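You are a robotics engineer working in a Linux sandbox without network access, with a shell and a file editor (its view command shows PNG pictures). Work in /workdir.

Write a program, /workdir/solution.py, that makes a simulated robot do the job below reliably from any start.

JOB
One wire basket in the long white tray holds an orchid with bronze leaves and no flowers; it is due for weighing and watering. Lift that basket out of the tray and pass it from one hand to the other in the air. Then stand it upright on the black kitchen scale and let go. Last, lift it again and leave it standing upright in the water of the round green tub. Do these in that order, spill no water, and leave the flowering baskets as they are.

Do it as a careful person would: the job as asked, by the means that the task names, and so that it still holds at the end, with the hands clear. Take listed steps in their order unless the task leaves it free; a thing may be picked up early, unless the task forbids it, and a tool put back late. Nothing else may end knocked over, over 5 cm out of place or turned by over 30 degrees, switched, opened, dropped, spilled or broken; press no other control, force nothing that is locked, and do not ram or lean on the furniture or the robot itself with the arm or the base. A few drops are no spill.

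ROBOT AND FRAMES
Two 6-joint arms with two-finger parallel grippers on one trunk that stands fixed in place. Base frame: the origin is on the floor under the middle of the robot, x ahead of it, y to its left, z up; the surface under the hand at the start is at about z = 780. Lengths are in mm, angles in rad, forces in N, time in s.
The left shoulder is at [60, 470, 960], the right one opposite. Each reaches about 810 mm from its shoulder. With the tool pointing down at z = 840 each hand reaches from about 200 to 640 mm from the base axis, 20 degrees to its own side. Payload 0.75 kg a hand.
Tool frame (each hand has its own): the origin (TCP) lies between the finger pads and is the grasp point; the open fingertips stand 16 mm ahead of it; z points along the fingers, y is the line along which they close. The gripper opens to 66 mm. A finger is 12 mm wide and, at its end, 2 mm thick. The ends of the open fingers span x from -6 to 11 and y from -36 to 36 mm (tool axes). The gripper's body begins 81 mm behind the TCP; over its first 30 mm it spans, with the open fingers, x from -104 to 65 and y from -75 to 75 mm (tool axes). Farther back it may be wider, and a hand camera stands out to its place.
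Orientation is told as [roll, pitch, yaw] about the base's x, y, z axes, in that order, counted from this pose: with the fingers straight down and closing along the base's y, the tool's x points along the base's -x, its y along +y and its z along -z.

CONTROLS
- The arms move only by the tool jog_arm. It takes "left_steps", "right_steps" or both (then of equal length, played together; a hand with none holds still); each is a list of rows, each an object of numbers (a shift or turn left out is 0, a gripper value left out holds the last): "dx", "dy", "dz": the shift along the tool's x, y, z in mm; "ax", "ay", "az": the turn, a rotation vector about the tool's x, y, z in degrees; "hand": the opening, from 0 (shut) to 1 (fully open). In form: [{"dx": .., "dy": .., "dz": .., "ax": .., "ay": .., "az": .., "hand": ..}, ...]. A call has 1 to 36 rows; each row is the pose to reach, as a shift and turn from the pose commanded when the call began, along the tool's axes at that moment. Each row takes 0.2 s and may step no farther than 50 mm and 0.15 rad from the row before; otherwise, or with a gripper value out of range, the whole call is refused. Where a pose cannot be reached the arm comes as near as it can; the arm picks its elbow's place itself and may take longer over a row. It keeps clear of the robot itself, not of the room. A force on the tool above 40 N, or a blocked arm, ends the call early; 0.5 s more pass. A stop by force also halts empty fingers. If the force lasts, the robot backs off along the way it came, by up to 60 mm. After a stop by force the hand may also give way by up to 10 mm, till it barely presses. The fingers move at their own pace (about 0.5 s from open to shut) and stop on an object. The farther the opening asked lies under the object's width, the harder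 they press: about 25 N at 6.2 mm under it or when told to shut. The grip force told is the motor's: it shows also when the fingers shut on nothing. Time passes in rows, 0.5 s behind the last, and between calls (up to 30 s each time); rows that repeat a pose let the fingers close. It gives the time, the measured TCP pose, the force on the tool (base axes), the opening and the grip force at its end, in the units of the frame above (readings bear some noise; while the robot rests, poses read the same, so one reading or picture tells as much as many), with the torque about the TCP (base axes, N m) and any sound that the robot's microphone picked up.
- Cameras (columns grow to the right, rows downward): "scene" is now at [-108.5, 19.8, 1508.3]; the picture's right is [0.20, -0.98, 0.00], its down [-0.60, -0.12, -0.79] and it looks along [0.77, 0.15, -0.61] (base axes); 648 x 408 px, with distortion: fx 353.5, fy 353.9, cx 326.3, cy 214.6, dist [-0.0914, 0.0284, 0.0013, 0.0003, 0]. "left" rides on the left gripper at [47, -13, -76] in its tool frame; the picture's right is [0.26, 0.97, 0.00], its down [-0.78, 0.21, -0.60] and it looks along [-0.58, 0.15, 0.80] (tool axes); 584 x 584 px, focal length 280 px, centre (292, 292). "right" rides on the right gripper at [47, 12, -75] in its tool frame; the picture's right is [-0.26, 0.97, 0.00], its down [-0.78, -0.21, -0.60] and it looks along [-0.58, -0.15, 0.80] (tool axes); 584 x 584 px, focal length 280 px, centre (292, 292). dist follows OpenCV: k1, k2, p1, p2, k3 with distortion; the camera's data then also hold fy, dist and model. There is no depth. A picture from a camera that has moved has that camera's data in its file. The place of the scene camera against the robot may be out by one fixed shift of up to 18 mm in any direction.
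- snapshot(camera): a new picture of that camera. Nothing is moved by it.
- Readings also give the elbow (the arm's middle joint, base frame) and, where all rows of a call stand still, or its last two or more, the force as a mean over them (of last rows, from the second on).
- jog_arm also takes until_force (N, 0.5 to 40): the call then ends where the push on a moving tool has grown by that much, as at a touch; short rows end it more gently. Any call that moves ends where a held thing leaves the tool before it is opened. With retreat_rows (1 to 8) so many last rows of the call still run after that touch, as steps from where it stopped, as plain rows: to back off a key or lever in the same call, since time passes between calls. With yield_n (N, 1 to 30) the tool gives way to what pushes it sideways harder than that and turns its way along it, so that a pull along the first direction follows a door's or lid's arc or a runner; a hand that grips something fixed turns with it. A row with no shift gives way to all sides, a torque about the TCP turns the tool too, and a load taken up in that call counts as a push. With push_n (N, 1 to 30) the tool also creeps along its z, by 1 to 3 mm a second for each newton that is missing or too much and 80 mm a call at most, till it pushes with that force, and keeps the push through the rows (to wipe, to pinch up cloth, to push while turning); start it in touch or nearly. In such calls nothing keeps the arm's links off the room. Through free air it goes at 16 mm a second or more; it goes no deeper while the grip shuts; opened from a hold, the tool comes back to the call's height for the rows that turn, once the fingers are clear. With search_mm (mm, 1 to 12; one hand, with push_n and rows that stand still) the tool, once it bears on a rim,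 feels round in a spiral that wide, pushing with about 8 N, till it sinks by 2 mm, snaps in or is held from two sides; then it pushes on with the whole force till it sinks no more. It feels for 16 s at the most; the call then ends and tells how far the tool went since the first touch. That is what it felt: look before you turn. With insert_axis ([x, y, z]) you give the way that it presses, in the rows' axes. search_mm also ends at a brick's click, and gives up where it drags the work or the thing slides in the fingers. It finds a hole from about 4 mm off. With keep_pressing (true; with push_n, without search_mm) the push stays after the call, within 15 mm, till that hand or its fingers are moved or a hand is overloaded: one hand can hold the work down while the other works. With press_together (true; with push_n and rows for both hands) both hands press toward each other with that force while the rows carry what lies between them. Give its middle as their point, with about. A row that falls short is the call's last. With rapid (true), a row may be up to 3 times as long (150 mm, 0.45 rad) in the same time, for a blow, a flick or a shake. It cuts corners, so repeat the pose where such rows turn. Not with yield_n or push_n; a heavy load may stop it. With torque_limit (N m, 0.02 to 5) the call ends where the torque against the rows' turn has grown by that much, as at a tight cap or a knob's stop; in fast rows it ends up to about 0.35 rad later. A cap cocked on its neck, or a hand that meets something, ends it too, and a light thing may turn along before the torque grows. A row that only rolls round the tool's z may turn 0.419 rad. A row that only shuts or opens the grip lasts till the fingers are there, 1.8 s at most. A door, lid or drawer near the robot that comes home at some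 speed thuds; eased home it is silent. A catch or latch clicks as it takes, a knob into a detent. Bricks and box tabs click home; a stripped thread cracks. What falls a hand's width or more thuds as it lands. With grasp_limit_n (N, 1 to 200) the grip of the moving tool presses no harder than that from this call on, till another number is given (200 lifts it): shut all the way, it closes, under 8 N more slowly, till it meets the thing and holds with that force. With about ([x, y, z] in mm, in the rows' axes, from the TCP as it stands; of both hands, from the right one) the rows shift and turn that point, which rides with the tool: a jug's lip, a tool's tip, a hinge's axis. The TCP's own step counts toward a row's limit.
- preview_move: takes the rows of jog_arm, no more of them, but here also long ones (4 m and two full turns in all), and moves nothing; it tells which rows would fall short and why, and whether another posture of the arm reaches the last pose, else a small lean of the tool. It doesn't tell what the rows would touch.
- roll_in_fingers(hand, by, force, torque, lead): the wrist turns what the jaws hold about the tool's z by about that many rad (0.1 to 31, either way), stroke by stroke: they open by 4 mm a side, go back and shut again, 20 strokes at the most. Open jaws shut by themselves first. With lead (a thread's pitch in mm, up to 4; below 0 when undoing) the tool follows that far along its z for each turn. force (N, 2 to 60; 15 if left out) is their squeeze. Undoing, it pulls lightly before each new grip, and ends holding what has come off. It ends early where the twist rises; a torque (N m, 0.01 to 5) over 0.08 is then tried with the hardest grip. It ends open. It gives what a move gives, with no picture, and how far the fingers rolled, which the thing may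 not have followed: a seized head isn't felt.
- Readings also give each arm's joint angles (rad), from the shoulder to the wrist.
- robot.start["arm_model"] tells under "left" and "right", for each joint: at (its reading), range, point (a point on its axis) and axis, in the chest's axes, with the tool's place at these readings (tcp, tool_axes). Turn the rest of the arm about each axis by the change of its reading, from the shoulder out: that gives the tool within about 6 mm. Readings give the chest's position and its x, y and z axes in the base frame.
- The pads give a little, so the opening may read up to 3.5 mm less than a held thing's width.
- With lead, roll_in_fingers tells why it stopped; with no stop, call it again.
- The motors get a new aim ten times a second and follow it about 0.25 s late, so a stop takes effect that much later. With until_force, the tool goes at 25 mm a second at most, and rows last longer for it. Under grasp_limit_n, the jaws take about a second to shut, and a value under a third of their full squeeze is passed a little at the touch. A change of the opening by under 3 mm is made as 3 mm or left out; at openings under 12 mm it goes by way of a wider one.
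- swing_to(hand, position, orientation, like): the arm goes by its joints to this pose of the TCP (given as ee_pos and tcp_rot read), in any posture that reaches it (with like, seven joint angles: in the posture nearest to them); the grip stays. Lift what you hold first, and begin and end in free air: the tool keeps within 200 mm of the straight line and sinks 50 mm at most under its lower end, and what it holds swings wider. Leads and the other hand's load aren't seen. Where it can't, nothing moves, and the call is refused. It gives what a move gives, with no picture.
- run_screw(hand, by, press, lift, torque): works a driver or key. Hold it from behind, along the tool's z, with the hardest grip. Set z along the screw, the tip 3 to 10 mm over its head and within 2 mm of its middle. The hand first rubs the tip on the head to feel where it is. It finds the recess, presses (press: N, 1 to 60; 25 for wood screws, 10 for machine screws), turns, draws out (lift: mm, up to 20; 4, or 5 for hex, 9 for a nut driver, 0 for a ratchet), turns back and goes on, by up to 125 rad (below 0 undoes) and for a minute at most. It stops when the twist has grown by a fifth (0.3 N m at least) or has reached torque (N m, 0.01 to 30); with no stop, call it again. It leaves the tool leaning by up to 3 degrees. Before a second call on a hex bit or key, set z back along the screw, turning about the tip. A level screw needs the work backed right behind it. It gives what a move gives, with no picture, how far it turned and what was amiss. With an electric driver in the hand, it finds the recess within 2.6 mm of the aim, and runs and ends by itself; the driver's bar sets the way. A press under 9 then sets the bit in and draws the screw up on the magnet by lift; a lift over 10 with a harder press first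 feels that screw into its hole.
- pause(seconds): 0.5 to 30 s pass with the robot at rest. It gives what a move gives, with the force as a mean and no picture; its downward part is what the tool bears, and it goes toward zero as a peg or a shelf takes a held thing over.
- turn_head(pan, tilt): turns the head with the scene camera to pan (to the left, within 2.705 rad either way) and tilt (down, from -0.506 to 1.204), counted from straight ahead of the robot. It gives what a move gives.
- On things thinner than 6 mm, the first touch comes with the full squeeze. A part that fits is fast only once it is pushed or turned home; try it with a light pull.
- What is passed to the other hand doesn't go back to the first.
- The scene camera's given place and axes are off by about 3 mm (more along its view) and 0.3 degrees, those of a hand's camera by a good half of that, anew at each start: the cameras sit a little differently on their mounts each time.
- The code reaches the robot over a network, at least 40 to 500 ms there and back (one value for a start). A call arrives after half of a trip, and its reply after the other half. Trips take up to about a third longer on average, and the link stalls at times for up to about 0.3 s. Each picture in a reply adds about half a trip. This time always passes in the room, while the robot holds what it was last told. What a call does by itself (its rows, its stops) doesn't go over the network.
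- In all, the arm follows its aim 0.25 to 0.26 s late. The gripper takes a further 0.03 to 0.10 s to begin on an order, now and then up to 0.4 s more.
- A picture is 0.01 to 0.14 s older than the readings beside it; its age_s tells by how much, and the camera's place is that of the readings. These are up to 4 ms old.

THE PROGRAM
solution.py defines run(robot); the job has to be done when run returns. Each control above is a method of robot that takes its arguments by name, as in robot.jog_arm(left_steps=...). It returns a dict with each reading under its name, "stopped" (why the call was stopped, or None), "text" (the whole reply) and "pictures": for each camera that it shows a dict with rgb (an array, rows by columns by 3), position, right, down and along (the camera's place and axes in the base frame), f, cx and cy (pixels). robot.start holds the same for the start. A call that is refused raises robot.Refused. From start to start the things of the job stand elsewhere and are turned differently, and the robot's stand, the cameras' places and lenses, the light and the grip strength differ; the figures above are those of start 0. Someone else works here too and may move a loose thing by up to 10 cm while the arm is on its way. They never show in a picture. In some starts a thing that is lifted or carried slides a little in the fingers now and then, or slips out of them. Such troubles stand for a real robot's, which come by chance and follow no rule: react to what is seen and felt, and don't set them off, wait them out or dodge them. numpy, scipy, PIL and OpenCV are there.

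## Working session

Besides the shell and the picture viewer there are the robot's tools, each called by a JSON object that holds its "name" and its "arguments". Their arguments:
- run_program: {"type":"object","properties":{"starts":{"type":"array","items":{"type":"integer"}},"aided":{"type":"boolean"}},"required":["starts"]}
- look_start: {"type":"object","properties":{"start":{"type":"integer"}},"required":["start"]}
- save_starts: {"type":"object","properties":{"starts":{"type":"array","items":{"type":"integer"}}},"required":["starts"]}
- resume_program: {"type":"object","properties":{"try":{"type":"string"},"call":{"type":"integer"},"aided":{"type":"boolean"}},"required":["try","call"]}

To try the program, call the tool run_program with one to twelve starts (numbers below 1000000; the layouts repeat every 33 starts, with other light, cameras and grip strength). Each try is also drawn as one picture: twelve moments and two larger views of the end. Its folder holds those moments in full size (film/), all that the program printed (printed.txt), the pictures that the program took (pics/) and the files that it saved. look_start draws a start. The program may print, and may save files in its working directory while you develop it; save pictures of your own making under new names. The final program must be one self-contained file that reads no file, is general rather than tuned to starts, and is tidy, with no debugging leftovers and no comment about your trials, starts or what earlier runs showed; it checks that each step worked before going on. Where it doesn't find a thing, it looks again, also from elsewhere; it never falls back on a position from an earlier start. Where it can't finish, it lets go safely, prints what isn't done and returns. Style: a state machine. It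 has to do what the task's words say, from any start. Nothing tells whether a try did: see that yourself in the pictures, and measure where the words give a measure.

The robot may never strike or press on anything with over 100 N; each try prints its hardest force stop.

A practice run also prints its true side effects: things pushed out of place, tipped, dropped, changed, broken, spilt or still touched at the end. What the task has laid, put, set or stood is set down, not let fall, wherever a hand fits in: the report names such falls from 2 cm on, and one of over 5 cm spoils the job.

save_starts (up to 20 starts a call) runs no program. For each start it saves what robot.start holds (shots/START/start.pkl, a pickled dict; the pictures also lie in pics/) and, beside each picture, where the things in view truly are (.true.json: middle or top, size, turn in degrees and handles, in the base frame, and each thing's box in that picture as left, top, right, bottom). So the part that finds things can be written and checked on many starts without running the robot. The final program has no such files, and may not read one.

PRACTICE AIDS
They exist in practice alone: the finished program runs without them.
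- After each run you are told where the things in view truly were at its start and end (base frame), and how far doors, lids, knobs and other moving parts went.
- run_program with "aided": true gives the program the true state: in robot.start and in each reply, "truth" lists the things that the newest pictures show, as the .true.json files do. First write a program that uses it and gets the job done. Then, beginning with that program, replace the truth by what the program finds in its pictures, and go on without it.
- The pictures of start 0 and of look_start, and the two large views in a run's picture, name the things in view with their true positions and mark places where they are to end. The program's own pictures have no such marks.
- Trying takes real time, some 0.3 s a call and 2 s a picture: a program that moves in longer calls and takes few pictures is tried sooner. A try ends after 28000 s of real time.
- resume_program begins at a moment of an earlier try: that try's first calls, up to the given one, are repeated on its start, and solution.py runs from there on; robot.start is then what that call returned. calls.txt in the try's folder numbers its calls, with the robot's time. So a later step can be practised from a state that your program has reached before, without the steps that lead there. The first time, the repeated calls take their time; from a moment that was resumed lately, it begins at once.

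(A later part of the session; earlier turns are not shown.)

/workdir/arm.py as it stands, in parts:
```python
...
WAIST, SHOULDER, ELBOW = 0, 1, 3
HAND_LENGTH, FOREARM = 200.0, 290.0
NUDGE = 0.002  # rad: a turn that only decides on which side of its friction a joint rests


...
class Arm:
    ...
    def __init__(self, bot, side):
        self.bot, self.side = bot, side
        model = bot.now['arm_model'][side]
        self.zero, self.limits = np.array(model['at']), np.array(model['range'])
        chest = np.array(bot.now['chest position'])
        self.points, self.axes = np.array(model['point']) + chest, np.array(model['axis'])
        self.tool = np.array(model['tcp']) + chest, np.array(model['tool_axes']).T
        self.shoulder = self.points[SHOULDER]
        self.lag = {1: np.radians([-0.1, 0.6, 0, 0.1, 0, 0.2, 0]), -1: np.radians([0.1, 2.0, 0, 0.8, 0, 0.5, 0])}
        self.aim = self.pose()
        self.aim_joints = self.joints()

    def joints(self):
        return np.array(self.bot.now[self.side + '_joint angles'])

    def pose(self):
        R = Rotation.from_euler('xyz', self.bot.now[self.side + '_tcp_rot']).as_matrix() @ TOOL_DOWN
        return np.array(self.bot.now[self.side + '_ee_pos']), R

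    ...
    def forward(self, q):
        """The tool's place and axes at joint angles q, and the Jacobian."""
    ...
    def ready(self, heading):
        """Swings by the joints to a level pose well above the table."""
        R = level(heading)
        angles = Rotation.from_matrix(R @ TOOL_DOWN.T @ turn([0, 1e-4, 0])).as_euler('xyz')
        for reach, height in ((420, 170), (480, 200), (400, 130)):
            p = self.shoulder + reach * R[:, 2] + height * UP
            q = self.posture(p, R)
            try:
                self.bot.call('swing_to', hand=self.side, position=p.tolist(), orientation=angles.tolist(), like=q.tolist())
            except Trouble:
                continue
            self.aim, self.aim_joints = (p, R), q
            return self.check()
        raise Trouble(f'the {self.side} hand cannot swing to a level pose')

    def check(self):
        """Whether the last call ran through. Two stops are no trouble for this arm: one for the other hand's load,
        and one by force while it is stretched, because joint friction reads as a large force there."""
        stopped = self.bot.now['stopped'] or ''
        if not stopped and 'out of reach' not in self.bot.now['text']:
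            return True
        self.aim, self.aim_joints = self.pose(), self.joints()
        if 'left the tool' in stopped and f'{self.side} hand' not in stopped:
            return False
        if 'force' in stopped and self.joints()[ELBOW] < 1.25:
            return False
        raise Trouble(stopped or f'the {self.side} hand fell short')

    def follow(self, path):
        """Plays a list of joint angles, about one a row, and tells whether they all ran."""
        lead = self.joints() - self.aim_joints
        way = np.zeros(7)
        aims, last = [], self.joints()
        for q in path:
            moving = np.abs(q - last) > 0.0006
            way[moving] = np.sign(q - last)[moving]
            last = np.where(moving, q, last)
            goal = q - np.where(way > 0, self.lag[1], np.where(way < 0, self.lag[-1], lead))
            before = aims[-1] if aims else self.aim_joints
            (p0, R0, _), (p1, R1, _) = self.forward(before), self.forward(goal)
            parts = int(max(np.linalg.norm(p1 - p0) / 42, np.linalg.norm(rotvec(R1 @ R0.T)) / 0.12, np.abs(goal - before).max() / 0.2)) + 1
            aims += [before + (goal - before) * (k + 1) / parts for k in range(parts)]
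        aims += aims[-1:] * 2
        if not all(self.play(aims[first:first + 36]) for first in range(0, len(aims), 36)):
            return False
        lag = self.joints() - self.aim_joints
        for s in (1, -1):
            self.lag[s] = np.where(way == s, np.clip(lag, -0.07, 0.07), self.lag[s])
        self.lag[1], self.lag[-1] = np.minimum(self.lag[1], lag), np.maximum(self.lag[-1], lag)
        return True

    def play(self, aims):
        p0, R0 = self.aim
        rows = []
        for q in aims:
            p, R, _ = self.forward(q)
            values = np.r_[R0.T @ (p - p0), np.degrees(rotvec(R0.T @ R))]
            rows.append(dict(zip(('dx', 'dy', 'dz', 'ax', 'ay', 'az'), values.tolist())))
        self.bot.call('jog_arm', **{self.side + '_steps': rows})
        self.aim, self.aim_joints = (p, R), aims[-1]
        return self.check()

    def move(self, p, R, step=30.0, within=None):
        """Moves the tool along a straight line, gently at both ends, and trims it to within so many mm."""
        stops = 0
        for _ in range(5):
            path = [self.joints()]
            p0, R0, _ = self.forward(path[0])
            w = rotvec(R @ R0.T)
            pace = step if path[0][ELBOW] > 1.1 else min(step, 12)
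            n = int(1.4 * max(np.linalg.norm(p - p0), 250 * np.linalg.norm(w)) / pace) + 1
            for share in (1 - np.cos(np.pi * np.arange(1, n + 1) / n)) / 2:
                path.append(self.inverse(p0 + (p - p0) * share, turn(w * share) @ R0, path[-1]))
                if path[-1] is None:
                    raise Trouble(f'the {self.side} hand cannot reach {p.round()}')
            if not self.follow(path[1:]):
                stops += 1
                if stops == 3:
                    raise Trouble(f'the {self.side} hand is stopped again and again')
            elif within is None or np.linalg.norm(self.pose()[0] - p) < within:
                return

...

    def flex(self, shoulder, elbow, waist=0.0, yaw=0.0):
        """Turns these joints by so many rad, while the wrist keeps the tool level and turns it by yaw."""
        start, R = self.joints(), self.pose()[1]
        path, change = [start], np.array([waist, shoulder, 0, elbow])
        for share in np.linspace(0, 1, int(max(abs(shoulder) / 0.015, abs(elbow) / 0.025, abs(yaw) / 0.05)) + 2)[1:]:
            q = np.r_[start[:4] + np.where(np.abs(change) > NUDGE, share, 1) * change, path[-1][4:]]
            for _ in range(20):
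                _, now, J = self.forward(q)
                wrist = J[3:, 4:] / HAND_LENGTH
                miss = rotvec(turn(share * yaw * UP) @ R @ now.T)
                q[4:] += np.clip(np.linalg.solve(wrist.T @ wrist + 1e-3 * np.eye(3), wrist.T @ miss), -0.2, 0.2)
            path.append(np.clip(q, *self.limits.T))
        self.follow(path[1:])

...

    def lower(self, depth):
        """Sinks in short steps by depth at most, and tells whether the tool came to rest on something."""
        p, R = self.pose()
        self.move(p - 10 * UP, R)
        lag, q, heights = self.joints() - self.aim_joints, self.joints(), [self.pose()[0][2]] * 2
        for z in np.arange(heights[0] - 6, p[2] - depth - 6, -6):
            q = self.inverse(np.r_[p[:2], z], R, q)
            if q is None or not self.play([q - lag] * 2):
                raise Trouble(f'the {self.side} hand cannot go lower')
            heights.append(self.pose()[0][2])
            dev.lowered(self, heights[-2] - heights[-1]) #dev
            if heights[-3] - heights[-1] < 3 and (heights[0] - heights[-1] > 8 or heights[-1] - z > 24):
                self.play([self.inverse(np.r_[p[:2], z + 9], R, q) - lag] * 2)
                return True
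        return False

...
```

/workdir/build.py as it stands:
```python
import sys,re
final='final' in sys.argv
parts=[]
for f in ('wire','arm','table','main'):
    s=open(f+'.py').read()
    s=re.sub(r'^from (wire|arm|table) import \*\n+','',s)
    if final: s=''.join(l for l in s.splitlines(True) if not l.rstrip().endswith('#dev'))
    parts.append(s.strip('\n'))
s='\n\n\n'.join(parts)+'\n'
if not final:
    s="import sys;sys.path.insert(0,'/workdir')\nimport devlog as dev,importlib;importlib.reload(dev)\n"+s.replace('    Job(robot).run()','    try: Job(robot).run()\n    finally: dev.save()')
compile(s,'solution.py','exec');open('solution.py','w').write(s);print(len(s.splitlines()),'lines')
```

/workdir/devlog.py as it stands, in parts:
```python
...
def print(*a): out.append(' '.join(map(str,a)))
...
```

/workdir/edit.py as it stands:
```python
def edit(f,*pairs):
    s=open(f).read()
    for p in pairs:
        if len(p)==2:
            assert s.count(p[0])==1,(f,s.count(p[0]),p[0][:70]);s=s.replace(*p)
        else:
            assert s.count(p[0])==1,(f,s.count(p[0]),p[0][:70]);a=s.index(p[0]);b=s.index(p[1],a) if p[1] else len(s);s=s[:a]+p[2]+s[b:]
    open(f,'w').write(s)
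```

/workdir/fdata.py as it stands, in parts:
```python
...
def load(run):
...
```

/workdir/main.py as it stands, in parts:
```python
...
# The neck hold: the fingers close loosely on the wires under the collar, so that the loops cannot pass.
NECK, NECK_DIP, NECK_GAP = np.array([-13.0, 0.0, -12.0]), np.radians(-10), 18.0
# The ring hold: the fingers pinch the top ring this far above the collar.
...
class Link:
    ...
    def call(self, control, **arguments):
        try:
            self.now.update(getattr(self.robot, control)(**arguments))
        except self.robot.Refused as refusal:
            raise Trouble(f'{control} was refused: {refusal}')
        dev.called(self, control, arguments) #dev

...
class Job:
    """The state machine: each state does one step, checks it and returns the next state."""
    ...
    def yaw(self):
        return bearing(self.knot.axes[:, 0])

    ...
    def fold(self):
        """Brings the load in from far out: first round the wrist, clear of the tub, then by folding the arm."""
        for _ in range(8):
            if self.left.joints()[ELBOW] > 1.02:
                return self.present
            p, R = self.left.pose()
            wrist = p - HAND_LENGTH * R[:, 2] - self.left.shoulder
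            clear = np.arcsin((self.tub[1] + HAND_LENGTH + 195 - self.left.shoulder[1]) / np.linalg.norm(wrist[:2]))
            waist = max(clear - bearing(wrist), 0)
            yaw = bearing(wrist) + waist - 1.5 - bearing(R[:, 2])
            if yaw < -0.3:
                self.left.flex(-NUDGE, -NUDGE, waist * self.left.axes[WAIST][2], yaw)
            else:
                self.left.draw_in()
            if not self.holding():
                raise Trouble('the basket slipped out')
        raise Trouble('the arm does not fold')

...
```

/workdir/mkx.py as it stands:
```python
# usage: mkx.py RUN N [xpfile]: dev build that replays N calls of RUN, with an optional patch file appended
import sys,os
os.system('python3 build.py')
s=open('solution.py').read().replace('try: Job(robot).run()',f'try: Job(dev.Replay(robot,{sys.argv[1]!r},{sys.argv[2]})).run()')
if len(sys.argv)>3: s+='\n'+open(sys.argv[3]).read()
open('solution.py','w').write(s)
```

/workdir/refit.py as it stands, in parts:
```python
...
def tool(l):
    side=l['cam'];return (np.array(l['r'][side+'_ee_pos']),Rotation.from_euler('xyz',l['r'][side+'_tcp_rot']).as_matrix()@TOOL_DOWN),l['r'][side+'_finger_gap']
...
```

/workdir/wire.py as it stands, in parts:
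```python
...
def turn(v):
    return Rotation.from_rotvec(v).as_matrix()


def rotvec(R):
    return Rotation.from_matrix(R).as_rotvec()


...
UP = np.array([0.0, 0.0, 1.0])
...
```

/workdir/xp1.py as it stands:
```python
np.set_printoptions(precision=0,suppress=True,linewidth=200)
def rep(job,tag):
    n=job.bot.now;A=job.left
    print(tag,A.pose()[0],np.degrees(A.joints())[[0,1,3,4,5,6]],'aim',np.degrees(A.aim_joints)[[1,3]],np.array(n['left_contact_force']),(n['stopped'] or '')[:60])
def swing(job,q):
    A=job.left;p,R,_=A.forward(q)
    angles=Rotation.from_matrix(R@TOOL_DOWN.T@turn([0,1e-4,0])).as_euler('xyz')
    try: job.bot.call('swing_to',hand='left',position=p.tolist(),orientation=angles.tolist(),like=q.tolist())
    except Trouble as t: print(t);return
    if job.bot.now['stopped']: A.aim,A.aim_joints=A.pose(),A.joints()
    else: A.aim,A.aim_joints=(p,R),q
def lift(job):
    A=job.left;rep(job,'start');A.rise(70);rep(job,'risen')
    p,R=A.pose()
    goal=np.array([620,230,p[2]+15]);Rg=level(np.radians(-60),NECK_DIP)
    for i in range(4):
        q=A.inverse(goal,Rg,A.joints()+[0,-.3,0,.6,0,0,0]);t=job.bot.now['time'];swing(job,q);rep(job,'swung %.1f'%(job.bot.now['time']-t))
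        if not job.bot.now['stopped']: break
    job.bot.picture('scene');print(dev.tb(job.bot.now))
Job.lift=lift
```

```bash
cd /workdir && cat > ffit.py <<'E'
import pickle,numpy as np,cv2
np.set_printoptions(precision=1,suppress=True,linewidth=200)
D=pickle.load(open('/workdir/fdata.pkl','rb'))
for x in D:
    J=x['J'];z=J[3:,5];z=z*np.sign(z@x['p'])
    Jw=J[:3,:3]-np.cross(J[3:,:3].T,z*.2).T
    x['tau']=Jw.T@x['F'];x['rw']=np.linalg.norm((x['p']/1000-z*.2)[:2])
S=[x for x in D if x['k']=='left']
def plot(X,Y,C,xr,yr,dx,dy):
    im=np.full((400,500,3),255,np.uint8);u=lambda x,y:(int((x-xr[0])/(xr[1]-xr[0])*500),int(400-(y-yr[0])/(yr[1]-yr[0])*400))
    for g in np.arange(xr[0],xr[1],dx): cv2.line(im,u(g,yr[0]),u(g,yr[1]),(220,)*3);cv2.putText(im,'%g'%round(g,2),(u(g,0)[0],395),0,.35,(0,0,0))
    for g in np.arange(yr[0],yr[1],dy): cv2.line(im,u(xr[0],g),u(xr[1],g),(220,)*3);cv2.putText(im,'%g'%g,(0,u(0,g)[1]),0,.35,(0,0,0))
    for x,y,c in zip(X,Y,C): cv2.circle(im,u(x,y),2,c,-1)
    return im
jet=lambda v:tuple(int(c) for c in cv2.applyColorMap(np.uint8([[np.clip(v,0,1)*255]]),cv2.COLORMAP_JET)[0,0])
top=[plot([np.degrees(x['d'][j]) for x in S],[x['tau'][j] for x in S],[jet((x['rw']-.2)/.4) for x in S],(-7,3),(-6,14),1,2) for j in(1,2)]
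bot=[plot([x['rw'] for x in S],[x['tau'][j] for x in S],[((255,0,0) if np.degrees(x['dq'][j])<-1 else (0,0,255) if np.degrees(x['dq'][j])>1 else (160,)*3) if x['gap']>30 else ((255,200,0) if np.degrees(x['dq'][j])<-1 else (0,160,255) if np.degrees(x['dq'][j])>1 else (0,160,0)) for x in S],(.2,.65),(-6,14),.05,2) for j in(1,2)]
cv2.imwrite('v/a.png',np.vstack([np.hstack(top),np.hstack(bot)]))
for x in D:
    if x['k']=='left' and x['gap']<30 and np.degrees(x['q'][2])<42: print(x['run'][2:],x['i'],np.degrees(x['q'])[[1,2,4]].round(),'dq',np.degrees(x['dq'])[1:3],'d',np.degrees(x['d'])[1:3],'F',x['F'].round(),'tau',x['tau'][1:],'r %.0f'%np.linalg.norm(x['p'][:2]))
E
python3 ffit.py
```

```text
2_start0 23 [ 57.  33. -28.] dq [ -1.3 -17.6] d [-1.2 -1.2] F [-9.  2. -1.] tau [-0.6  0.2] r 766
2_start0 24 [ 57.  33. -66.] dq [ 0.2 -0.5] d [-1.4 -0.8] F [-14.   7.  -5.] tau [1.  1.4] r 689
2_start0 25 [ 58.  33. -92.] dq [ 0.2 -0.2] d [-1.7 -0.7] F [16. -9. -1.] tau [2.4 0.2] r 611
2_start0 26 [ 52.  33. -91.] dq [-5.1  0.6] d [-3.4 -1.4] F [ -0.   0. -12.] tau [6.5 3.5] r 601
2_start0 27 [ 54.  41. -92.] dq [1.4 7.9] d [-2.1 -0.1] F [18. -8. -2.] tau [ 2.9 -0. ] r 605
2_start0 28 [ 47.  41. -91.] dq [-7.  -0.5] d [-3.3 -1. ] F [19. -9. -6.] tau [6.8 2. ] r 589
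2_start0 35 [ 52.  39. -87.] dq [ 11.5 -25.1] d [-0.4 -2. ] F [-28.  18.  -7.] tau [-0.1  2.4] r 616
2_start0 36 [ 53.  39. -87.] dq [ 0.1 -0.4] d [-0.5 -1.6] F [-28.  18.  -7.] tau [-0.4  2.2] r 616
2_start0 37 [ 52.  37. -92.] dq [-0.2 -1.2] d [-3.3 -0.9] F [ -4.   1. -11.] tau [5.6 3.2] r 601
2_start0 38 [ 45.  37. -91.] dq [-7.  0.] d [-3.1 -1. ] F [ 26. -14.  -1.] tau [6.6 1.4] r 581
2_start3 21 [ 58.  35. -28.] dq [  0.1 -18.2] d [-3.3 -1.1] F [-7.  2. -8.] tau [4.2 2.6] r 767
2_start3 24 [ 57.  34. -89.] dq [ 0.6 -0.5] d [-0.6  0.5] F [-36.   2.  -6.] tau [-0.5  2. ] r 621
2_start3 25 [ 57.  34. -92.] dq [-0.6 -0.3] d [-2.8 -0.9] F [ -0.  -1. -12.] tau [7.  3.6] r 610
2_start3 27 [ 53.  34. -92.] dq [0.  0.1] d [-3.1  0.8] F [27. -2. -2.] tau [5.5 1.1] r 601
2_start3 28 [ 53.  34. -91.] dq [-0.2 -0.2] d [-3.  -0.9] F [  1.   0. -12.] tau [7.1 3.6] r 601
2_start3 29 [ 45.  34. -91.] dq [-7.2 -0.4] d [-2.6 -0.6] F [19. -1. -4.] tau [6.3 2.2] r 577
3_start1 21 [ 54.  41. -30.] dq [ -0.4 -18.8] d [-2.8 -1.7] F [-10.   1.  -9.] tau [4.  2.9] r 758
3_start1 22 [ 54.  39. -76.] dq [-0.2 -1.4] d [-2.8 -0.4] F [-6.  2. -8.] tau [3.8 2.4] r 656
3_start1 23 [ 54.  40. -87.] dq [0.  0.5] d [-2.8 -0.9] F [ 4. -2. -7.] tau [4.5 2. ] r 621
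3_start1 24 [ 48.  40. -87.] dq [-5.8  0. ] d [-3.8 -1.1] F [ 8. -1. -9.] tau [6.4 2.7] r 607
4_start12 17 [ 56.  37. -22.] dq [  0.  -19.5] d [-2.1 -0.4] F [-17.   7.  -2.] tau [-0.5  1. ] r 772
4_start12 18 [ 56.  37. -87.] dq [ 0.  -0.5] d [-2.2  0. ] F [ 1. -1. -3.] tau [1.9 0.9] r 626
4_start12 19 [ 51.  37. -86.] dq [-5.1  0.2] d [-4.  -0.4] F [21. -4. -7.] tau [7.4 2.4] r 616
4_start8 19 [ 60.  34. -27.] dq [  0.7 -16. ] d [-2.8 -2.3] F [-8.  2. -9.] tau [4.6 2.8] r 773
4_start8 20 [ 60.  30. -25.] dq [ 0.2 -3.9] d [-3.1 -1.8] F [  8.   1. -10.] tau [6.4 2.9] r 774
4_start8 21 [ 60.  28. -86.] dq [ 0.2 -2.1] d [-3.4  0.2] F [-8. -1. -8.] tau [3.7 2.3] r 634
4_start8 22 [ 55.  26. -85.] dq [-5.4 -1.5] d [-4.9  1.6] F [10.  1. -9.] tau [7.2 3.3] r 621
4_start8 23 [ 56.  37. -86.] dq [ 1.1 11.1] d [-1.4  0.9] F [ 5. -1.  2.] tau [-0.4 -0.6] r 627
4_start8 25 [ 54.  42. -86.] dq [-0.1  2.7] d [-1.2  0.1] F [21. -1. -1.] tau [ 2.4 -0.4] r 624
4_start8 26 [ 45.  42. -86.] dq [-9.1  0.1] d [-2.7 -0.1] F [21.  1. -6.] tau [7.1 2.1] r 601
5_start14 18 [ 54.  41. -20.] dq [ 0.  -1.4] d [-2.4 -1.2] F [-4.  0. -6.] tau [2.9 1.8] r 771
5_start14 19 [ 54.  40. -87.] dq [ 0.  -0.6] d [-2.5 -0.6] F [-9.  2. -7.] tau [3.1 2.3] r 623
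5_start14 20 [ 54.  40. -87.] dq [ 0.  -0.1] d [-2.5 -0.6] F [-4.  2. -7.] tau [3.7 2.2] r 622
5_start14 21 [ 48.  41. -86.] dq [-6.2  0.6] d [-3.2 -1.3] F [22. -7. -5.] tau [6.6 1.7] r 610
5_start18 18 [ 59.  35. -22.] dq [  0.8 -18.9] d [-2.9 -2.3] F [ -3.  -0. -10.] tau [5.5 3. ] r 778
5_start18 19 [ 60.  30. -20.] dq [ 0.2 -5. ] d [-3.2 -1.2] F [ 21.  -1. -11.] tau [8.9 3.5] r 779
5_start18 20 [ 60.  29. -69.] dq [ 0.1 -1. ] d [-3.4 -0.3] F [32. -8. -5.] tau [6.5 1.8] r 684
5_start18 21 [ 59.  30. -86.] dq [-0.4  1.1] d [-3.  -1.4] F [34. -8. -5.] tau [6.8 1.7] r 632
5_start18 22 [ 52.  30. -86.] dq [-6.9  0.2] d [-3.  -1.8] F [20. -3. -5.] tau [6.6 2.4] r 615
5_start18 24 [ 47.  41. -86.] dq [-6.2 -1.2] d [-3.7 -0.7] F [12. -2. -8.] tau [6.7 2.6] r 605
5_start19 20 [ 64.  28. -29.] dq [  2.3 -20.9] d [-4.7 -0.8] F [ 22.  -6. -16.] tau [11.4  4.8] r 776
5_start19 21 [ 65.  21. -27.] dq [ 1.3 -6.9] d [-6.1 -0.7] F [ 12.  -3. -21.] tau [13.8  6.6] r 779
5_start19 38 [ 66.  20. -76.] dq [-0.7  2.4] d [ 0.  -0.3] F [-13.   2.  -5.] tau [1.9 1.3] r 672
5_start19 39 [ 66.  15. -76.] dq [-0.1 -5.4] d [ 2.  -2.1] F [-12.   3.   0.] tau [-1.6 -0.7] r 668
5_start19 40 [ 71.  17. -75.] dq [4.6 1.9] d [-2.7 -1. ] F [ 13.  -4. -16.] tau [10.7  5.1] r 681
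5_start8 23 [ 59.  34. -27.] dq [  0.7 -16.6] d [-3.3 -1.2] F [-8.  1. -8.] tau [4.3 2.7] r 772
5_start8 24 [ 59.  32. -26.] dq [ 0.1 -1.8] d [-3.6 -2. ] F [ -1.   2. -11.] tau [6.6 3.4] r 773
5_start8 25 [ 59.  30. -26.] dq [ 0.  -1.9] d [-3.7 -1.4] F [  2.   1. -10.] tau [6.1 3. ] r 773
5_start8 29 [ 50.  27. -73.] dq [-8.7 -0.6] d [-1.8 -0.9] F [20.  1. -5.] tau [7.  2.8] r 643
```

View /workdir/v/a.png

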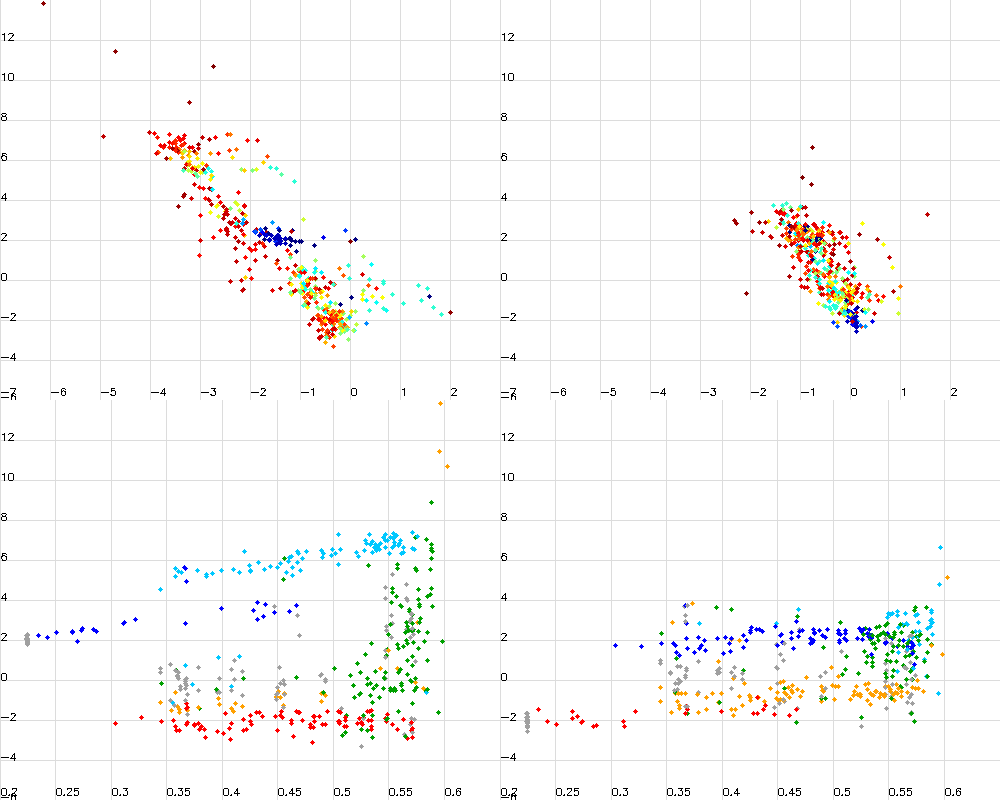

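```bash
cd /workdir && cat > xp0.py <<'E'
np.set_printoptions(precision=1,suppress=True,linewidth=200)
def rep(job,tag):
    n=job.bot.now;A=job.left;F=np.array(n['left_contact_force']);q=A.joints()
    tau=np.cross(A.points[5]*0+wristp(A,q)-jp(A,q)[0],F)@jp(A,q)[2]/1000,np.cross(wristp(A,q)-jp(A,q)[1],F)@jp(A,q)[2]/1000
    print(tag,A.pose()[0].round(),np.degrees(q)[[1,3,5]],'d',np.degrees(A.aim_joints-q)[[1,3]],'F',F.round(),'tau',-np.array(tau)*-1,(n['stopped'] or '')[:18])
def wristp(A,q):
    p,R,_=A.forward(q);return p-200*R[:,2]
def jp(A,q):
    return A.shoulder,np.array(A.bot.now['left_elbow']),A.forward(q)[2][3:,1]/200
def jmove(job,dq,n,tag):
    A=job.left;a=A.aim_joints.copy();dq=np.radians(dq)
    try: A.play([a+dq*(k+1)/n for k in range(n)]+[a+dq])
    except Trouble as t: print(t)
    rep(job,tag)
E
cat xp0.py > xp1.py; cat >> xp1.py <<'E'
def fold(job):
    A=job.left;rep(job,'start');print(np.degrees(A.lag[1]),np.degrees(A.lag[-1]))
    jmove(job,[0,0,0,0,0,-6,0],2,'swing')
    jmove(job,[0,1,0,0,0,0,0],2,'sh+1')
    jmove(job,[0,0,0,0,0,-6,0],2,'swing')
    jmove(job,[0,0,0,0,0,-12,0],4,'swing')
    jmove(job,[0,0,0,0,0,-20,0],7,'swing')
    jmove(job,[0,0,0,0,0,-15,0],5,'swing')
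    for i in range(5): jmove(job,[0,-1,0,-.5,0,0,0],2,'up')
    for i in range(2): jmove(job,[0,-2,0,0,0,0,0],3,'up')
    for i in range(3): jmove(job,[0,1,0,.7,0,0,0],2,'down')
    for i in range(3): jmove(job,[0,0,0,2,0,0,0],2,'el')
Job.fold=fold
E
python3 mkx.py 015_start19 21 xp1.py
```

```text
980 lines
```

{"name": "resume_program", "arguments": {"try": "015_start19", "call": 21}}

```text
start 19: the program ran to its end; ended at 75 s after 19 calls; force stops 1, the hardest at 40 N; side effects: basket bronze is still touched; basket bronze does not stay where it was left; picture: runs/017_start19/film.png
truly, at the start (base frame, mm): bronze wing basket middle [768.0, 283.0, 914.0], turned -50.0 degrees; kitchen scale pan top [428.0, -30.0, 798.0], turned -90.0 degrees; soak tub top [530.0, -250.0, 784.0], turned -90.0 degrees; kitchen scale tare button middle [324.0, -85.0, 799.0], slid to -0.0 (shut 0.0, open 2.0); kitchen scale middle [410.0, -30.0, 789.0], turned -90.0 degrees; soaking tub middle [530.0, -250.0, 831.0], turned -90.0 degrees; feed meter key middle [580.0, -26.0, 797.0], slid to -0.0 (shut 0.0, open 2.0); feed meter middle [580.0, 35.0, 788.0], turned -90.0 degrees; lava stone middle [718.0, 617.0, 829.0], turned -105.0 degrees
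truly, at the end (base frame, mm): bronze wing basket middle [627.0, 201.0, 1048.0], turned -99.0 degrees; kitchen scale pan top [428.0, -30.0, 798.0], turned -90.0 degrees; soak tub top [530.0, -250.0, 784.0], turned -90.0 degrees; bronze wing label middle [627.0, 190.0, 1062.0], turned to -0.8 degrees (shut -35.0, open 50.0); bronze wing orchid middle [631.0, 199.0, 983.0], turned -99.0 degrees; soaking tub middle [530.0, -250.0, 831.0], turned -90.0 degrees; long orchid leaf middle [707.0, -344.0, 927.0], turned to -0.0 degrees (shut -60.0, open 70.0); long orchid leaf middle [739.0, -311.0, 938.0], turned to 0.0 degrees (shut -60.0, open 70.0); feed meter middle [580.0, 35.0, 788.0], turned -90.0 degrees; long orchid leaf middle [758.0, -330.0, 945.0], turned to 0.0 degrees (shut -60.0, open 70.0); long orchid leaf middle [797.0, -239.0, 1049.0], turned to -0.0 degrees (shut -60.0, open 70.0); long orchid leaf middle [775.0, -296.0, 938.0], turned to 0.0 degrees (shut -60.0, open 70.0); long orchid leaf middle [776.0, -339.0, 943.0], turned to 0.1 degrees (shut -60.0, open 70.0); kitchen scale tare button middle [324.0, -85.0, 799.0], slid to -0.0 (shut 0.0, open 2.0); long orchid leaf middle [829.0, -250.0, 1000.0], turned to 0.0 degrees (shut -60.0, open 70.0); long orchid leaf middle [833.0, -229.0, 1003.0], turned to 0.0 degrees (shut -60.0, open 70.0)
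truly, parts that move: kitchen scale tare button slides from 0 (shut) to 2 (open) mm: -0 at the start, -0 to -0 on the way, -0 at the end; feed meter key slides from 0 (shut) to 2 (open) mm: -0 at the start, -0 to -0 on the way, -0 at the end; bronze wing label turns from -35 (shut) to 50 (open) degrees: -0.5 at the start, -0.8 to -0.4 on the way, -0.8 at the end; rose skirt label turns from -35 (shut) to 50 (open) degrees: -0 at the start, -0 to -0 on the way, -0 at the end; long orchid leaf turns from -60 (shut) to 70 (open) degrees: -0 at the start, -0 to -0 on the way, -0 at the end; long orchid leaf turns from -60 (shut) to 70 (open) degrees: 0 at the start, 0 to 0 on the way, 0 at the end; long orchid leaf turns from -60 (shut) to 70 (open) degrees: 0 at the start, 0 to 0 on the way, 0 at the end; long orchid leaf turns from -60 (shut) to 70 (open) degrees: -0 at the start, -0 to -0 on the way, -0 at the end
start [ 802.  234. 1075.] [ 65.2  20.8 -27. ] d [-6.1 -0.8] F [ 12.  -3. -21.] tau [13.8  6.6] 
[-0.2  0.8  0.  -0.  -0.7  0.  -0.2] [ 0.1  6.1  0.   0.8 -0.4  0.5  0.5]
swing [ 798.  230. 1075.] [ 64.7  22.  -29. ] d [0. 0.] F [-8.  2.  1.] tau [-1.2 -0.4] stopped in row 3 (
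sh+1 [ 798.  231. 1072.] [ 64.5  22.7 -28.6] d [ 1.2 -0.7] F [-3.  1.  1.] tau [-1.1 -0.4] 
swing [ 786.  215. 1067.] [ 65.5  22.  -34.6] d [0.2 0. ] F [ 5. -1. -1.] tau [1.2 0.4] 
swing [ 754.  190. 1062.] [ 65.8  22.4 -46.5] d [-0.1 -0.4] F [-2. -0. -3.] tau [1.6 0.8] 
swing [ 690.  164. 1064.] [ 66.   22.2 -66.7] d [-0.3 -0.2] F [10. -2. -2.] tau [2.  0.7] 
swing [ 638.  159. 1064.] [ 65.9  22.4 -81.7] d [-0.2 -0.4] F [16. -3. -3.] tau [2.9 1. ] 
up [ 638.  159. 1061.] [ 65.8  23.1 -81.7] d [-1.1 -1.6] F [13. -3. -7.] tau [5.3 2.2] 
up [ 637.  159. 1070.] [ 65.5  22.2 -81.7] d [-1.8 -1.2] F [ 16.  -3. -10.] tau [7.  3.1] 
up [ 635.  159. 1081.] [ 64.9  21.2 -81.6] d [-2.2 -0.7] F [ 11.  -3. -10.] tau [7.  3.2] 
up [ 631.  160. 1098.] [ 63.   22.  -81.8] d [-1.3 -2. ] F [  2.  -0. -10.] tau [5.9 2.9] 
up [ 628.  160. 1112.] [ 62.9  19.5 -81.8] d [-2.2  0. ] F [25. -4. -6.] tau [7.  2.9] 
up [ 622.  162. 1133.] [ 60.6  20.1 -81.8] d [-1.9 -0.6] F [25. -6. -6.] tau [7.  2.9] 
up [ 616.  163. 1156.] [ 58.7  19.7 -81.8] d [-2.  -0.2] F [28. -5. -4.] tau [6.9 2.8] 
down [ 616.  163. 1156.] [ 59.   19.  -81.7] d [-1.3  1.2] F [11. -3. -3.] tau [3.5 1.5] 
down [ 616.  163. 1154.] [ 58.4  20.7 -81.8] d [0.3 0.2] F [-8.  2. -3.] tau [0.3 0.4] 
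down [ 619.  163. 1147.] [ 60.4  18.1 -81.7] d [-0.7  3.5] F [ 1. -1.  2.] tau [-1.2 -0.6] 
el [ 622.  162. 1132.] [ 59.5  22.5 -81.9] d [0.2 1.1] F [-15.   3.  -2.] tau [-1.1 -0.1] 
el [ 624.  162. 1123.] [ 59.7  23.8 -82. ] d [-0.   1.8] F [-6.  1. -1.] tau [-0.4  0. ] 
el [ 625.  162. 1114.] [ 59.8  25.1 -82.1] d [-0.1  2.5] F [ 1. -0.  1.] tau [-0.5 -0.3]
```

```bash
cd /workdir && python3 - <<'E'
from edit import edit
edit('arm.py',
("NUDGE = 0.002  # rad: a turn that only decides on which side of its friction a joint rests\n",
"""# The torques in N m that the loaded shoulder and elbow read when they rise, rest and sink, and their stiffness.
STRAIN, STIFFNESS = {-1: np.array([7.2, 3.6]), 0: np.array([3.2, 1.5]), 1: np.array([-1.0, -0.9])}, 160.0
"""),
("        self.aim = self.pose()\n        self.aim_joints = self.joints()\n","        self.aim = self.joints()\n"),
("self.aim, self.aim_joints = (p, R), q\n","self.aim = q\n"),
("self.aim, self.aim_joints = self.pose(), self.joints()","self.aim = self.joints()"),
('    def follow(self','    def move(self','''    def follow(self, path):
        """Plays a list of joint angles, about one a row, and tells whether they all ran."""
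        lead = self.joints() - self.aim
        way = np.zeros(7)
        aims, last = [], self.joints()
        for q in path:
            moving = np.abs(q - last) > 0.0006
            way[moving] = np.sign(q - last)[moving]
            last = np.where(moving, q, last)
            aims.append(q - np.where(way > 0, self.lag[1], np.where(way < 0, self.lag[-1], lead)))
        if not self.play(aims + aims[-1:] * 2):
            return False
        lag = np.clip(self.joints() - self.aim, -0.07, 0.07)
        for s in (1, -1):
            self.lag[s] = np.where(way == s, lag, self.lag[s])
        self.lag[1], self.lag[-1] = np.minimum(self.lag[1], lag), np.maximum(self.lag[-1], lag)
        return True

    def play(self, aims):
        """Commands these joint angles in turn, with more rows where they lie far apart."""
        steps = []
        for before, q in zip([self.aim] + aims, aims):
            (p0, R0, _), (p1, R1, _) = self.forward(before), self.forward(q)
            parts = max(np.linalg.norm(p1 - p0) / 42, np.linalg.norm(rotvec(R1 @ R0.T)) / 0.12, np.abs(q - before).max() / 0.2)
            steps += list(np.linspace(before, q, int(parts) + 2)[1:])
        for first in range(0, len(steps), 36):
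            p0, R0, _ = self.forward(self.aim)
            rows = []
            for self.aim in steps[first:first + 36]:
                p, R, _ = self.forward(self.aim)
                values = np.r_[R0.T @ (p - p0), np.degrees(rotvec(R0.T @ R))]
                rows.append(dict(zip(('dx', 'dy', 'dz', 'ax', 'ay', 'az'), values.tolist())))
            self.bot.call('jog_arm', **{self.side + '_steps': rows})
            if not self.check():
                return False
        return True

'''.replace('''            for self.aim in steps[first:first + 36]:
                p, R, _ = self.forward(self.aim)
''','''            for q in steps[first:first + 36]:
                p, R, _ = self.forward(q)
''').replace('''rows})
            if not''','''rows})
            self.aim = q
            if not''')),
('    def flex(self','    def lower(self','''    def strain(self):
        """The torques at shoulder and elbow that the force reading stands for."""
        _, R, J = self.forward(self.joints())
        at_wrist = J[:3] - np.cross(J[3:].T, R[:, 2]).T
        return (at_wrist.T @ self.bot.now[self.side + '_contact_force'])[[SHOULDER, ELBOW]] / 1000

    def flex(self, shoulder=0.0, elbow=0.0, waist=0.0, yaw=0.0):
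        """Turns joints of the stretched arm by so many rad, while the wrist keeps the tool level and turns it by yaw.
        Friction reads as a large force there unless shoulder and elbow strain alike, so they are first made to."""
        start = self.aim.copy()
        strain = np.minimum(self.strain(), [np.inf, STRAIN[-1][1]])
        start[[SHOULDER, ELBOW]] += (strain - STRAIN[np.sign(shoulder + elbow)]) / STIFFNESS
        R, change = self.forward(start)[1], np.array([waist, shoulder, 0, elbow])
        aims = list(np.linspace(self.aim, start, 4)[1:])
        rows = max(abs(shoulder) / 0.012, abs(elbow) / 0.025, abs(waist) / 0.03, abs(yaw) / 0.05)
        for share in np.linspace(0, 1, int(rows) + 2)[1:]:
            q = np.r_[start[:4] + share * change, aims[-1][4:]]
            for _ in range(20):
                _, now, J = self.forward(q)
                wrist = J[3:, 4:] / HAND_LENGTH
                miss = rotvec(turn(share * yaw * UP) @ R @ now.T)
                q[4:] += np.clip(np.linalg.solve(wrist.T @ wrist + 1e-3 * np.eye(3), wrist.T @ miss), -0.2, 0.2)
            aims.append(np.clip(q, *self.limits.T))
        self.play(aims + aims[-1:] * 2)
        dev.flexed(self, shoulder, elbow, waist, yaw) #dev

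    def rise(self, height):
        """Raises the tool. Far out the shoulder cannot lift a load, so there the elbow does it alone."""
        p, R = self.pose()
        if self.joints()[ELBOW] > 1.3:
            return self.move(p + height * UP, R, step=20, within=6)
        for _ in range(6):
            missing, elbow = p[2] + height - self.pose()[0][2], self.joints()[ELBOW]
            if missing > 8 and elbow > 0.42:
                self.flex(elbow=-min(missing / FOREARM, elbow - 0.38, 0.18))

    def draw_in(self):
        """Folds a stretched arm a little: the shoulder raises the tool and the elbow lowers it again."""
        height = self.pose()[0][2]
        self.flex(shoulder=-0.12)
        self.flex(elbow=max(self.pose()[0][2] - height - 10, 10) / FOREARM)

'''),
("lag, q, heights = self.joints() - self.aim_joints,","lag, q, heights = self.joints() - self.aim,"),
)
edit('main.py',
("self.left.flex(-NUDGE, -NUDGE, waist * self.left.axes[WAIST][2], yaw)","self.left.flex(waist=waist * self.left.axes[WAIST][2], yaw=yaw)"),
("        for _ in range(8):\n            if self.left.joints()[ELBOW] > 1.02","        for _ in range(12):\n            if self.left.joints()[ELBOW] > 1.02"),
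("np.array([-13.0, 0.0, -12.0]), np.radians(-10), 18.0","np.array([-14.0, 0.0, -12.0]), np.radians(-10), 18.5"),
)
E
cat >> devlog.py <<'E'
def flexed(A,*a):
    n=A.bot.now;p,R=A.pose();print('  flex',np.degrees(a).round(),p.round(),np.degrees(A.joints())[[1,3,5]].round(),'dip %.0f'%np.degrees(-np.arcsin(R[2,2])),'F',np.round(n[A.side+'_contact_force']),'tau',A.strain())
E
grep -n "aim_joints\|NUDGE" arm.py main.py; python3 build.py
```

```text
995 lines
```

{"name": "run_program", "arguments": {"starts": [19,52,51,41], "aided": true}}

```text
start 19: the program ran to its end; ended at 211 s after 135 calls; force stops 0; side effects: none; picture: runs/018_start19/film.png
truly, at the start (base frame, mm): bronze wing basket middle [768.0, 283.0, 914.0], turned -50.0 degrees; kitchen scale pan top [428.0, -30.0, 798.0], turned -90.0 degrees; soak tub top [530.0, -250.0, 784.0], turned -90.0 degrees; kitchen scale tare button middle [324.0, -85.0, 799.0], slid to -0.0 (shut 0.0, open 2.0); kitchen scale middle [410.0, -30.0, 789.0], turned -90.0 degrees; soaking tub middle [530.0, -250.0, 831.0], turned -90.0 degrees; feed meter key middle [580.0, -26.0, 797.0], slid to -0.0 (shut 0.0, open 2.0); feed meter middle [580.0, 35.0, 788.0], turned -90.0 degrees; lava stone middle [718.0, 617.0, 829.0], turned -105.0 degrees
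truly, at the end (base frame, mm): bronze wing basket middle [540.0, -261.0, 913.0], turned -138.0 degrees; kitchen scale pan top [428.0, -30.0, 798.0], turned -90.0 degrees; soak tub top [530.0, -250.0, 784.0], turned -90.0 degrees; bronze wing label middle [533.0, -269.0, 927.0], turned to -1.6 degrees (shut -35.0, open 50.0); long orchid leaf middle [707.0, -344.0, 927.0], turned to -0.0 degrees (shut -60.0, open 70.0); soaking tub middle [530.0, -250.0, 831.0], turned -90.0 degrees; bronze wing orchid middle [538.0, -262.0, 850.0], turned -140.0 degrees; long orchid leaf middle [739.0, -311.0, 938.0], turned to 0.0 degrees (shut -60.0, open 70.0); long orchid leaf middle [758.0, -330.0, 945.0], turned to 0.0 degrees (shut -60.0, open 70.0); long orchid leaf middle [797.0, -239.0, 1049.0], turned to -0.0 degrees (shut -60.0, open 70.0); long orchid leaf middle [776.0, -339.0, 943.0], turned to 0.1 degrees (shut -60.0, open 70.0); long orchid leaf middle [775.0, -296.0, 938.0], turned to 0.0 degrees (shut -60.0, open 70.0); spiral notebook middle [430.0, -547.0, 787.0], turned -90.0 degrees; long orchid leaf middle [829.0, -250.0, 1000.0], turned to 0.0 degrees (shut -60.0, open 70.0); long orchid leaf middle [833.0, -229.0, 1003.0], turned to 0.0 degrees (shut -60.0, open 70.0); long orchid leaf middle [866.0, -287.0, 1083.0], turned to -0.0 degrees (shut -60.0, open 70.0)
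truly, parts that move: kitchen scale tare button slides from 0 (shut) to 2 (open) mm: -0 at the start, -0 to -0 on the way, -0 at the end; feed meter key slides from 0 (shut) to 2 (open) mm: -0 at the start, -0 to -0 on the way, -0 at the end; long orchid leaf turns from -60 (shut) to 70 (open) degrees: -0 at the start, -0 to -0 on the way, -0 at the end; long orchid leaf turns from -60 (shut) to 70 (open) degrees: 0 at the start, 0 to 0 on the way, 0 at the end; long orchid leaf turns from -60 (shut) to 70 (open) degrees: 0 at the start, 0 to 0 on the way, 0 at the end; long orchid leaf turns from -60 (shut) to 70 (open) degrees: -0 at the start, -0 to -0 on the way, -0 at the end; long orchid leaf turns from -60 (shut) to 70 (open) degrees: 0 at the start, 0 to 0 on the way, 0 at the end; long orchid leaf turns from -60 (shut) to 70 (open) degrees: 0.1 at the start, 0.1 to 0.1 on the way, 0.1 at the end
The basket has been passed, weighed and stands in the tub.

start 52: the program ran to its end; ended at 215 s after 138 calls; force stops 0; side effects: none; picture: runs/018_start52/film.png
truly, at the start (base frame, mm): bronze wing basket middle [768.0, 283.0, 914.0], turned -50.0 degrees; kitchen scale pan top [428.0, -30.0, 798.0], turned -90.0 degrees; soak tub top [530.0, -250.0, 784.0], turned -90.0 degrees; kitchen scale tare button middle [324.0, -85.0, 799.0], slid to -0.0 (shut 0.0, open 2.0); kitchen scale middle [410.0, -30.0, 789.0], turned -90.0 degrees; soaking tub middle [530.0, -250.0, 831.0], turned -90.0 degrees; feed meter key middle [580.0, -26.0, 797.0], slid to -0.0 (shut 0.0, open 2.0); feed meter middle [580.0, 36.0, 788.0], turned -90.0 degrees; lava stone middle [718.0, 617.0, 829.0], turned -105.0 degrees
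truly, at the end (base frame, mm): bronze wing basket middle [546.0, -260.0, 913.0], turned -140.0 degrees; kitchen scale pan top [428.0, -30.0, 798.0], turned -90.0 degrees; soak tub top [530.0, -250.0, 784.0], turned -90.0 degrees; bronze wing label middle [539.0, -267.0, 927.0], turned to -2.3 degrees (shut -35.0, open 50.0); soaking tub middle [530.0, -250.0, 831.0], turned -90.0 degrees; long orchid leaf middle [707.0, -344.0, 927.0], turned to -0.0 degrees (shut -60.0, open 70.0); bronze wing orchid middle [543.0, -262.0, 848.0], turned -140.0 degrees; long orchid leaf middle [739.0, -311.0, 938.0], turned to 0.0 degrees (shut -60.0, open 70.0); long orchid leaf middle [758.0, -330.0, 945.0], turned to 0.0 degrees (shut -60.0, open 70.0); long orchid leaf middle [797.0, -239.0, 1049.0], turned to -0.0 degrees (shut -60.0, open 70.0); long orchid leaf middle [776.0, -339.0, 943.0], turned to 0.1 degrees (shut -60.0, open 70.0); long orchid leaf middle [775.0, -296.0, 938.0], turned to 0.0 degrees (shut -60.0, open 70.0); spiral notebook middle [430.0, -546.0, 787.0], turned -90.0 degrees; long orchid leaf middle [829.0, -250.0, 1000.0], turned to 0.0 degrees (shut -60.0, open 70.0); long orchid leaf middle [833.0, -229.0, 1003.0], turned to 0.0 degrees (shut -60.0, open 70.0); kitchen scale tare button middle [324.0, -85.0, 799.0], slid to -0.0 (shut 0.0, open 2.0)
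truly, parts that move: kitchen scale tare button slides from 0 (shut) to 2 (open) mm: -0 at the start, -0 to -0 on the way, -0 at the end; feed meter key slides from 0 (shut) to 2 (open) mm: -0 at the start, -0 to -0 on the way, -0 at the end; long orchid leaf turns from -60 (shut) to 70 (open) degrees: -0 at the start, -0 to -0 on the way, -0 at the end; long orchid leaf turns from -60 (shut) to 70 (open) degrees: 0 at the start, 0 to 0 on the way, 0 at the end; long orchid leaf turns from -60 (shut) to 70 (open) degrees: 0 at the start, 0 to 0 on the way, 0 at the end; long orchid leaf turns from -60 (shut) to 70 (open) degrees: -0 at the start, -0 to -0 on the way, -0 at the end; long orchid leaf turns from -60 (shut) to 70 (open) degrees: 0 at the start, 0 to 0 on the way, 0 at the end; long orchid leaf turns from -60 (shut) to 70 (open) degrees: 0.1 at the start, 0.1 to 0.1 on the way, 0.1 at the end
The basket has been passed, weighed and stands in the tub.

start 51: the program ran to its end; ended at 228 s after 126 calls; force stops 0; side effects: none; picture: runs/018_start51/film.png
truly, at the start (base frame, mm): bronze wing basket middle [802.0, 364.0, 914.0], turned -174.0 degrees; kitchen scale pan top [378.0, 70.0, 798.0], turned -90.0 degrees; soak tub top [480.0, -150.0, 784.0], turned -90.0 degrees; kitchen scale tare button middle [274.0, 15.0, 799.0], slid to -0.0 (shut 0.0, open 2.0); soaking tub middle [480.0, -150.0, 831.0], turned -90.0 degrees; kitchen scale middle [360.0, 70.0, 789.0], turned -90.0 degrees; long orchid leaf middle [657.0, -244.0, 927.0], turned to -0.0 degrees (shut -60.0, open 70.0); feed meter middle [530.0, 136.0, 788.0], turned -90.0 degrees
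truly, at the end (base frame, mm): bronze wing basket middle [481.0, -161.0, 913.0], turned 51.0 degrees; kitchen scale pan top [378.0, 70.0, 798.0], turned -90.0 degrees; soak tub top [480.0, -150.0, 784.0], turned -90.0 degrees; bronze wing label middle [485.0, -152.0, 927.0], turned to -1.3 degrees (shut -35.0, open 50.0); long orchid leaf middle [657.0, -244.0, 927.0], turned to -0.0 degrees (shut -60.0, open 70.0); soaking tub middle [480.0, -150.0, 831.0], turned -90.0 degrees; bronze wing orchid middle [483.0, -158.0, 848.0], turned 53.0 degrees; long orchid leaf middle [689.0, -211.0, 938.0], turned to 0.0 degrees (shut -60.0, open 70.0); long orchid leaf middle [708.0, -230.0, 945.0], turned to 0.0 degrees (shut -60.0, open 70.0); long orchid leaf middle [747.0, -139.0, 1049.0], turned to -0.0 degrees (shut -60.0, open 70.0); long orchid leaf middle [726.0, -239.0, 943.0], turned to 0.1 degrees (shut -60.0, open 70.0); long orchid leaf middle [725.0, -196.0, 938.0], turned to 0.0 degrees (shut -60.0, open 70.0); spiral notebook middle [380.0, -446.0, 787.0], turned -90.0 degrees; long orchid leaf middle [779.0, -150.0, 1000.0], turned to 0.0 degrees (shut -60.0, open 70.0); long orchid leaf middle [783.0, -129.0, 1003.0], turned to 0.0 degrees (shut -60.0, open 70.0); long orchid leaf middle [816.0, -187.0, 1083.0], turned to -0.0 degrees (shut -60.0, open 70.0)
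truly, parts that move: kitchen scale tare button slides from 0 (shut) to 2 (open) mm: -0 at the start, -0 to -0 on the way, -0 at the end; long orchid leaf turns from -60 (shut) to 70 (open) degrees: -0 at the start, -0 to -0 on the way, -0 at the end; long orchid leaf turns from -60 (shut) to 70 (open) degrees: -0 at the start, -0 to -0 on the way, -0 at the end; long orchid leaf turns from -60 (shut) to 70 (open) degrees: 0 at the start, 0 to 0 on the way, 0 at the end; long orchid leaf turns from -60 (shut) to 70 (open) degrees: 0 at the start, 0 to 0 on the way, 0 at the end; plant mister trigger turns from 0 (shut) to 20 (open) degrees: -0 at the start, -0 to -0 on the way, -0 at the end; long orchid leaf turns from -60 (shut) to 70 (open) degrees: 0.1 at the start, 0.1 to 0.1 on the way, 0.1 at the end; long orchid leaf turns from -60 (shut) to 70 (open) degrees: 0 at the start, 0 to 0 on the way, 0 at the end
The basket has been passed, weighed and stands in the tub.

start 41: the program ran to its end; ended at 228 s after 139 calls; force stops 1, the hardest at 40 N; side effects: none; picture: runs/018_start41/film.png
truly, at the start (base frame, mm): bronze wing basket middle [797.0, 372.0, 914.0], turned -140.0 degrees; kitchen scale pan top [378.0, 70.0, 798.0], turned -90.0 degrees; soak tub top [480.0, -150.0, 784.0], turned -90.0 degrees; kitchen scale tare button middle [274.0, 15.0, 799.0], slid to -0.0 (shut 0.0, open 2.0); kitchen scale middle [360.0, 70.0, 789.0], turned -90.0 degrees; soaking tub middle [480.0, -150.0, 831.0], turned -90.0 degrees; feed meter middle [530.0, 135.0, 788.0], turned -90.0 degrees; long orchid leaf middle [657.0, -244.0, 927.0], turned to -0.0 degrees (shut -60.0, open 70.0)
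truly, at the end (base frame, mm): bronze wing basket middle [493.0, -133.0, 913.0], turned -144.0 degrees; kitchen scale pan top [378.0, 70.0, 798.0], turned -90.0 degrees; soak tub top [480.0, -150.0, 784.0], turned -90.0 degrees; bronze wing label middle [482.0, -129.0, 927.0], turned to -10.8 degrees (shut -35.0, open 50.0); long orchid leaf middle [657.0, -244.0, 927.0], turned to -0.0 degrees (shut -60.0, open 70.0); soaking tub middle [480.0, -150.0, 831.0], turned -90.0 degrees; long orchid leaf middle [689.0, -211.0, 938.0], turned to 0.0 degrees (shut -60.0, open 70.0); bronze wing orchid middle [489.0, -135.0, 848.0], turned -144.0 degrees; long orchid leaf middle [708.0, -230.0, 945.0], turned to 0.0 degrees (shut -60.0, open 70.0); long orchid leaf middle [747.0, -139.0, 1049.0], turned to -0.0 degrees (shut -60.0, open 70.0); long orchid leaf middle [726.0, -239.0, 943.0], turned to 0.1 degrees (shut -60.0, open 70.0); long orchid leaf middle [725.0, -196.0, 938.0], turned to 0.0 degrees (shut -60.0, open 70.0); long orchid leaf middle [779.0, -150.0, 1000.0], turned to 0.0 degrees (shut -60.0, open 70.0); long orchid leaf middle [783.0, -129.0, 1003.0], turned to 0.0 degrees (shut -60.0, open 70.0); long orchid leaf middle [816.0, -187.0, 1083.0], turned to -0.0 degrees (shut -60.0, open 70.0); feed meter middle [530.0, 135.0, 788.0], turned -90.0 degrees
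truly, parts that move: kitchen scale tare button slides from 0 (shut) to 2 (open) mm: -0 at the start, -0 to -0 on the way, -0 at the end; long orchid leaf turns from -60 (shut) to 70 (open) degrees: -0 at the start, -0 to -0 on the way, -0 at the end; long orchid leaf turns from -60 (shut) to 70 (open) degrees: -0 at the start, -0 to -0 on the way, -0 at the end; long orchid leaf turns from -60 (shut) to 70 (open) degrees: 0 at the start, 0 to 0 on the way, 0 at the end; plant mister trigger turns from 0 (shut) to 20 (open) degrees: -0 at the start, -0 to -0 on the way, -0 at the end; long orchid leaf turns from -60 (shut) to 70 (open) degrees: 0 at the start, 0 to 0 on the way, 0 at the end; long orchid leaf turns from -60 (shut) to 70 (open) degrees: 0.1 at the start, 0.1 to 0.1 on the way, 0.1 at the end; long orchid leaf turns from -60 (shut) to 70 (open) degrees: 0 at the start, 0 to 0 on the way, 0 at the end
weigh: the basket slipped out
The basket has been passed, weighed and stands in the tub.
```

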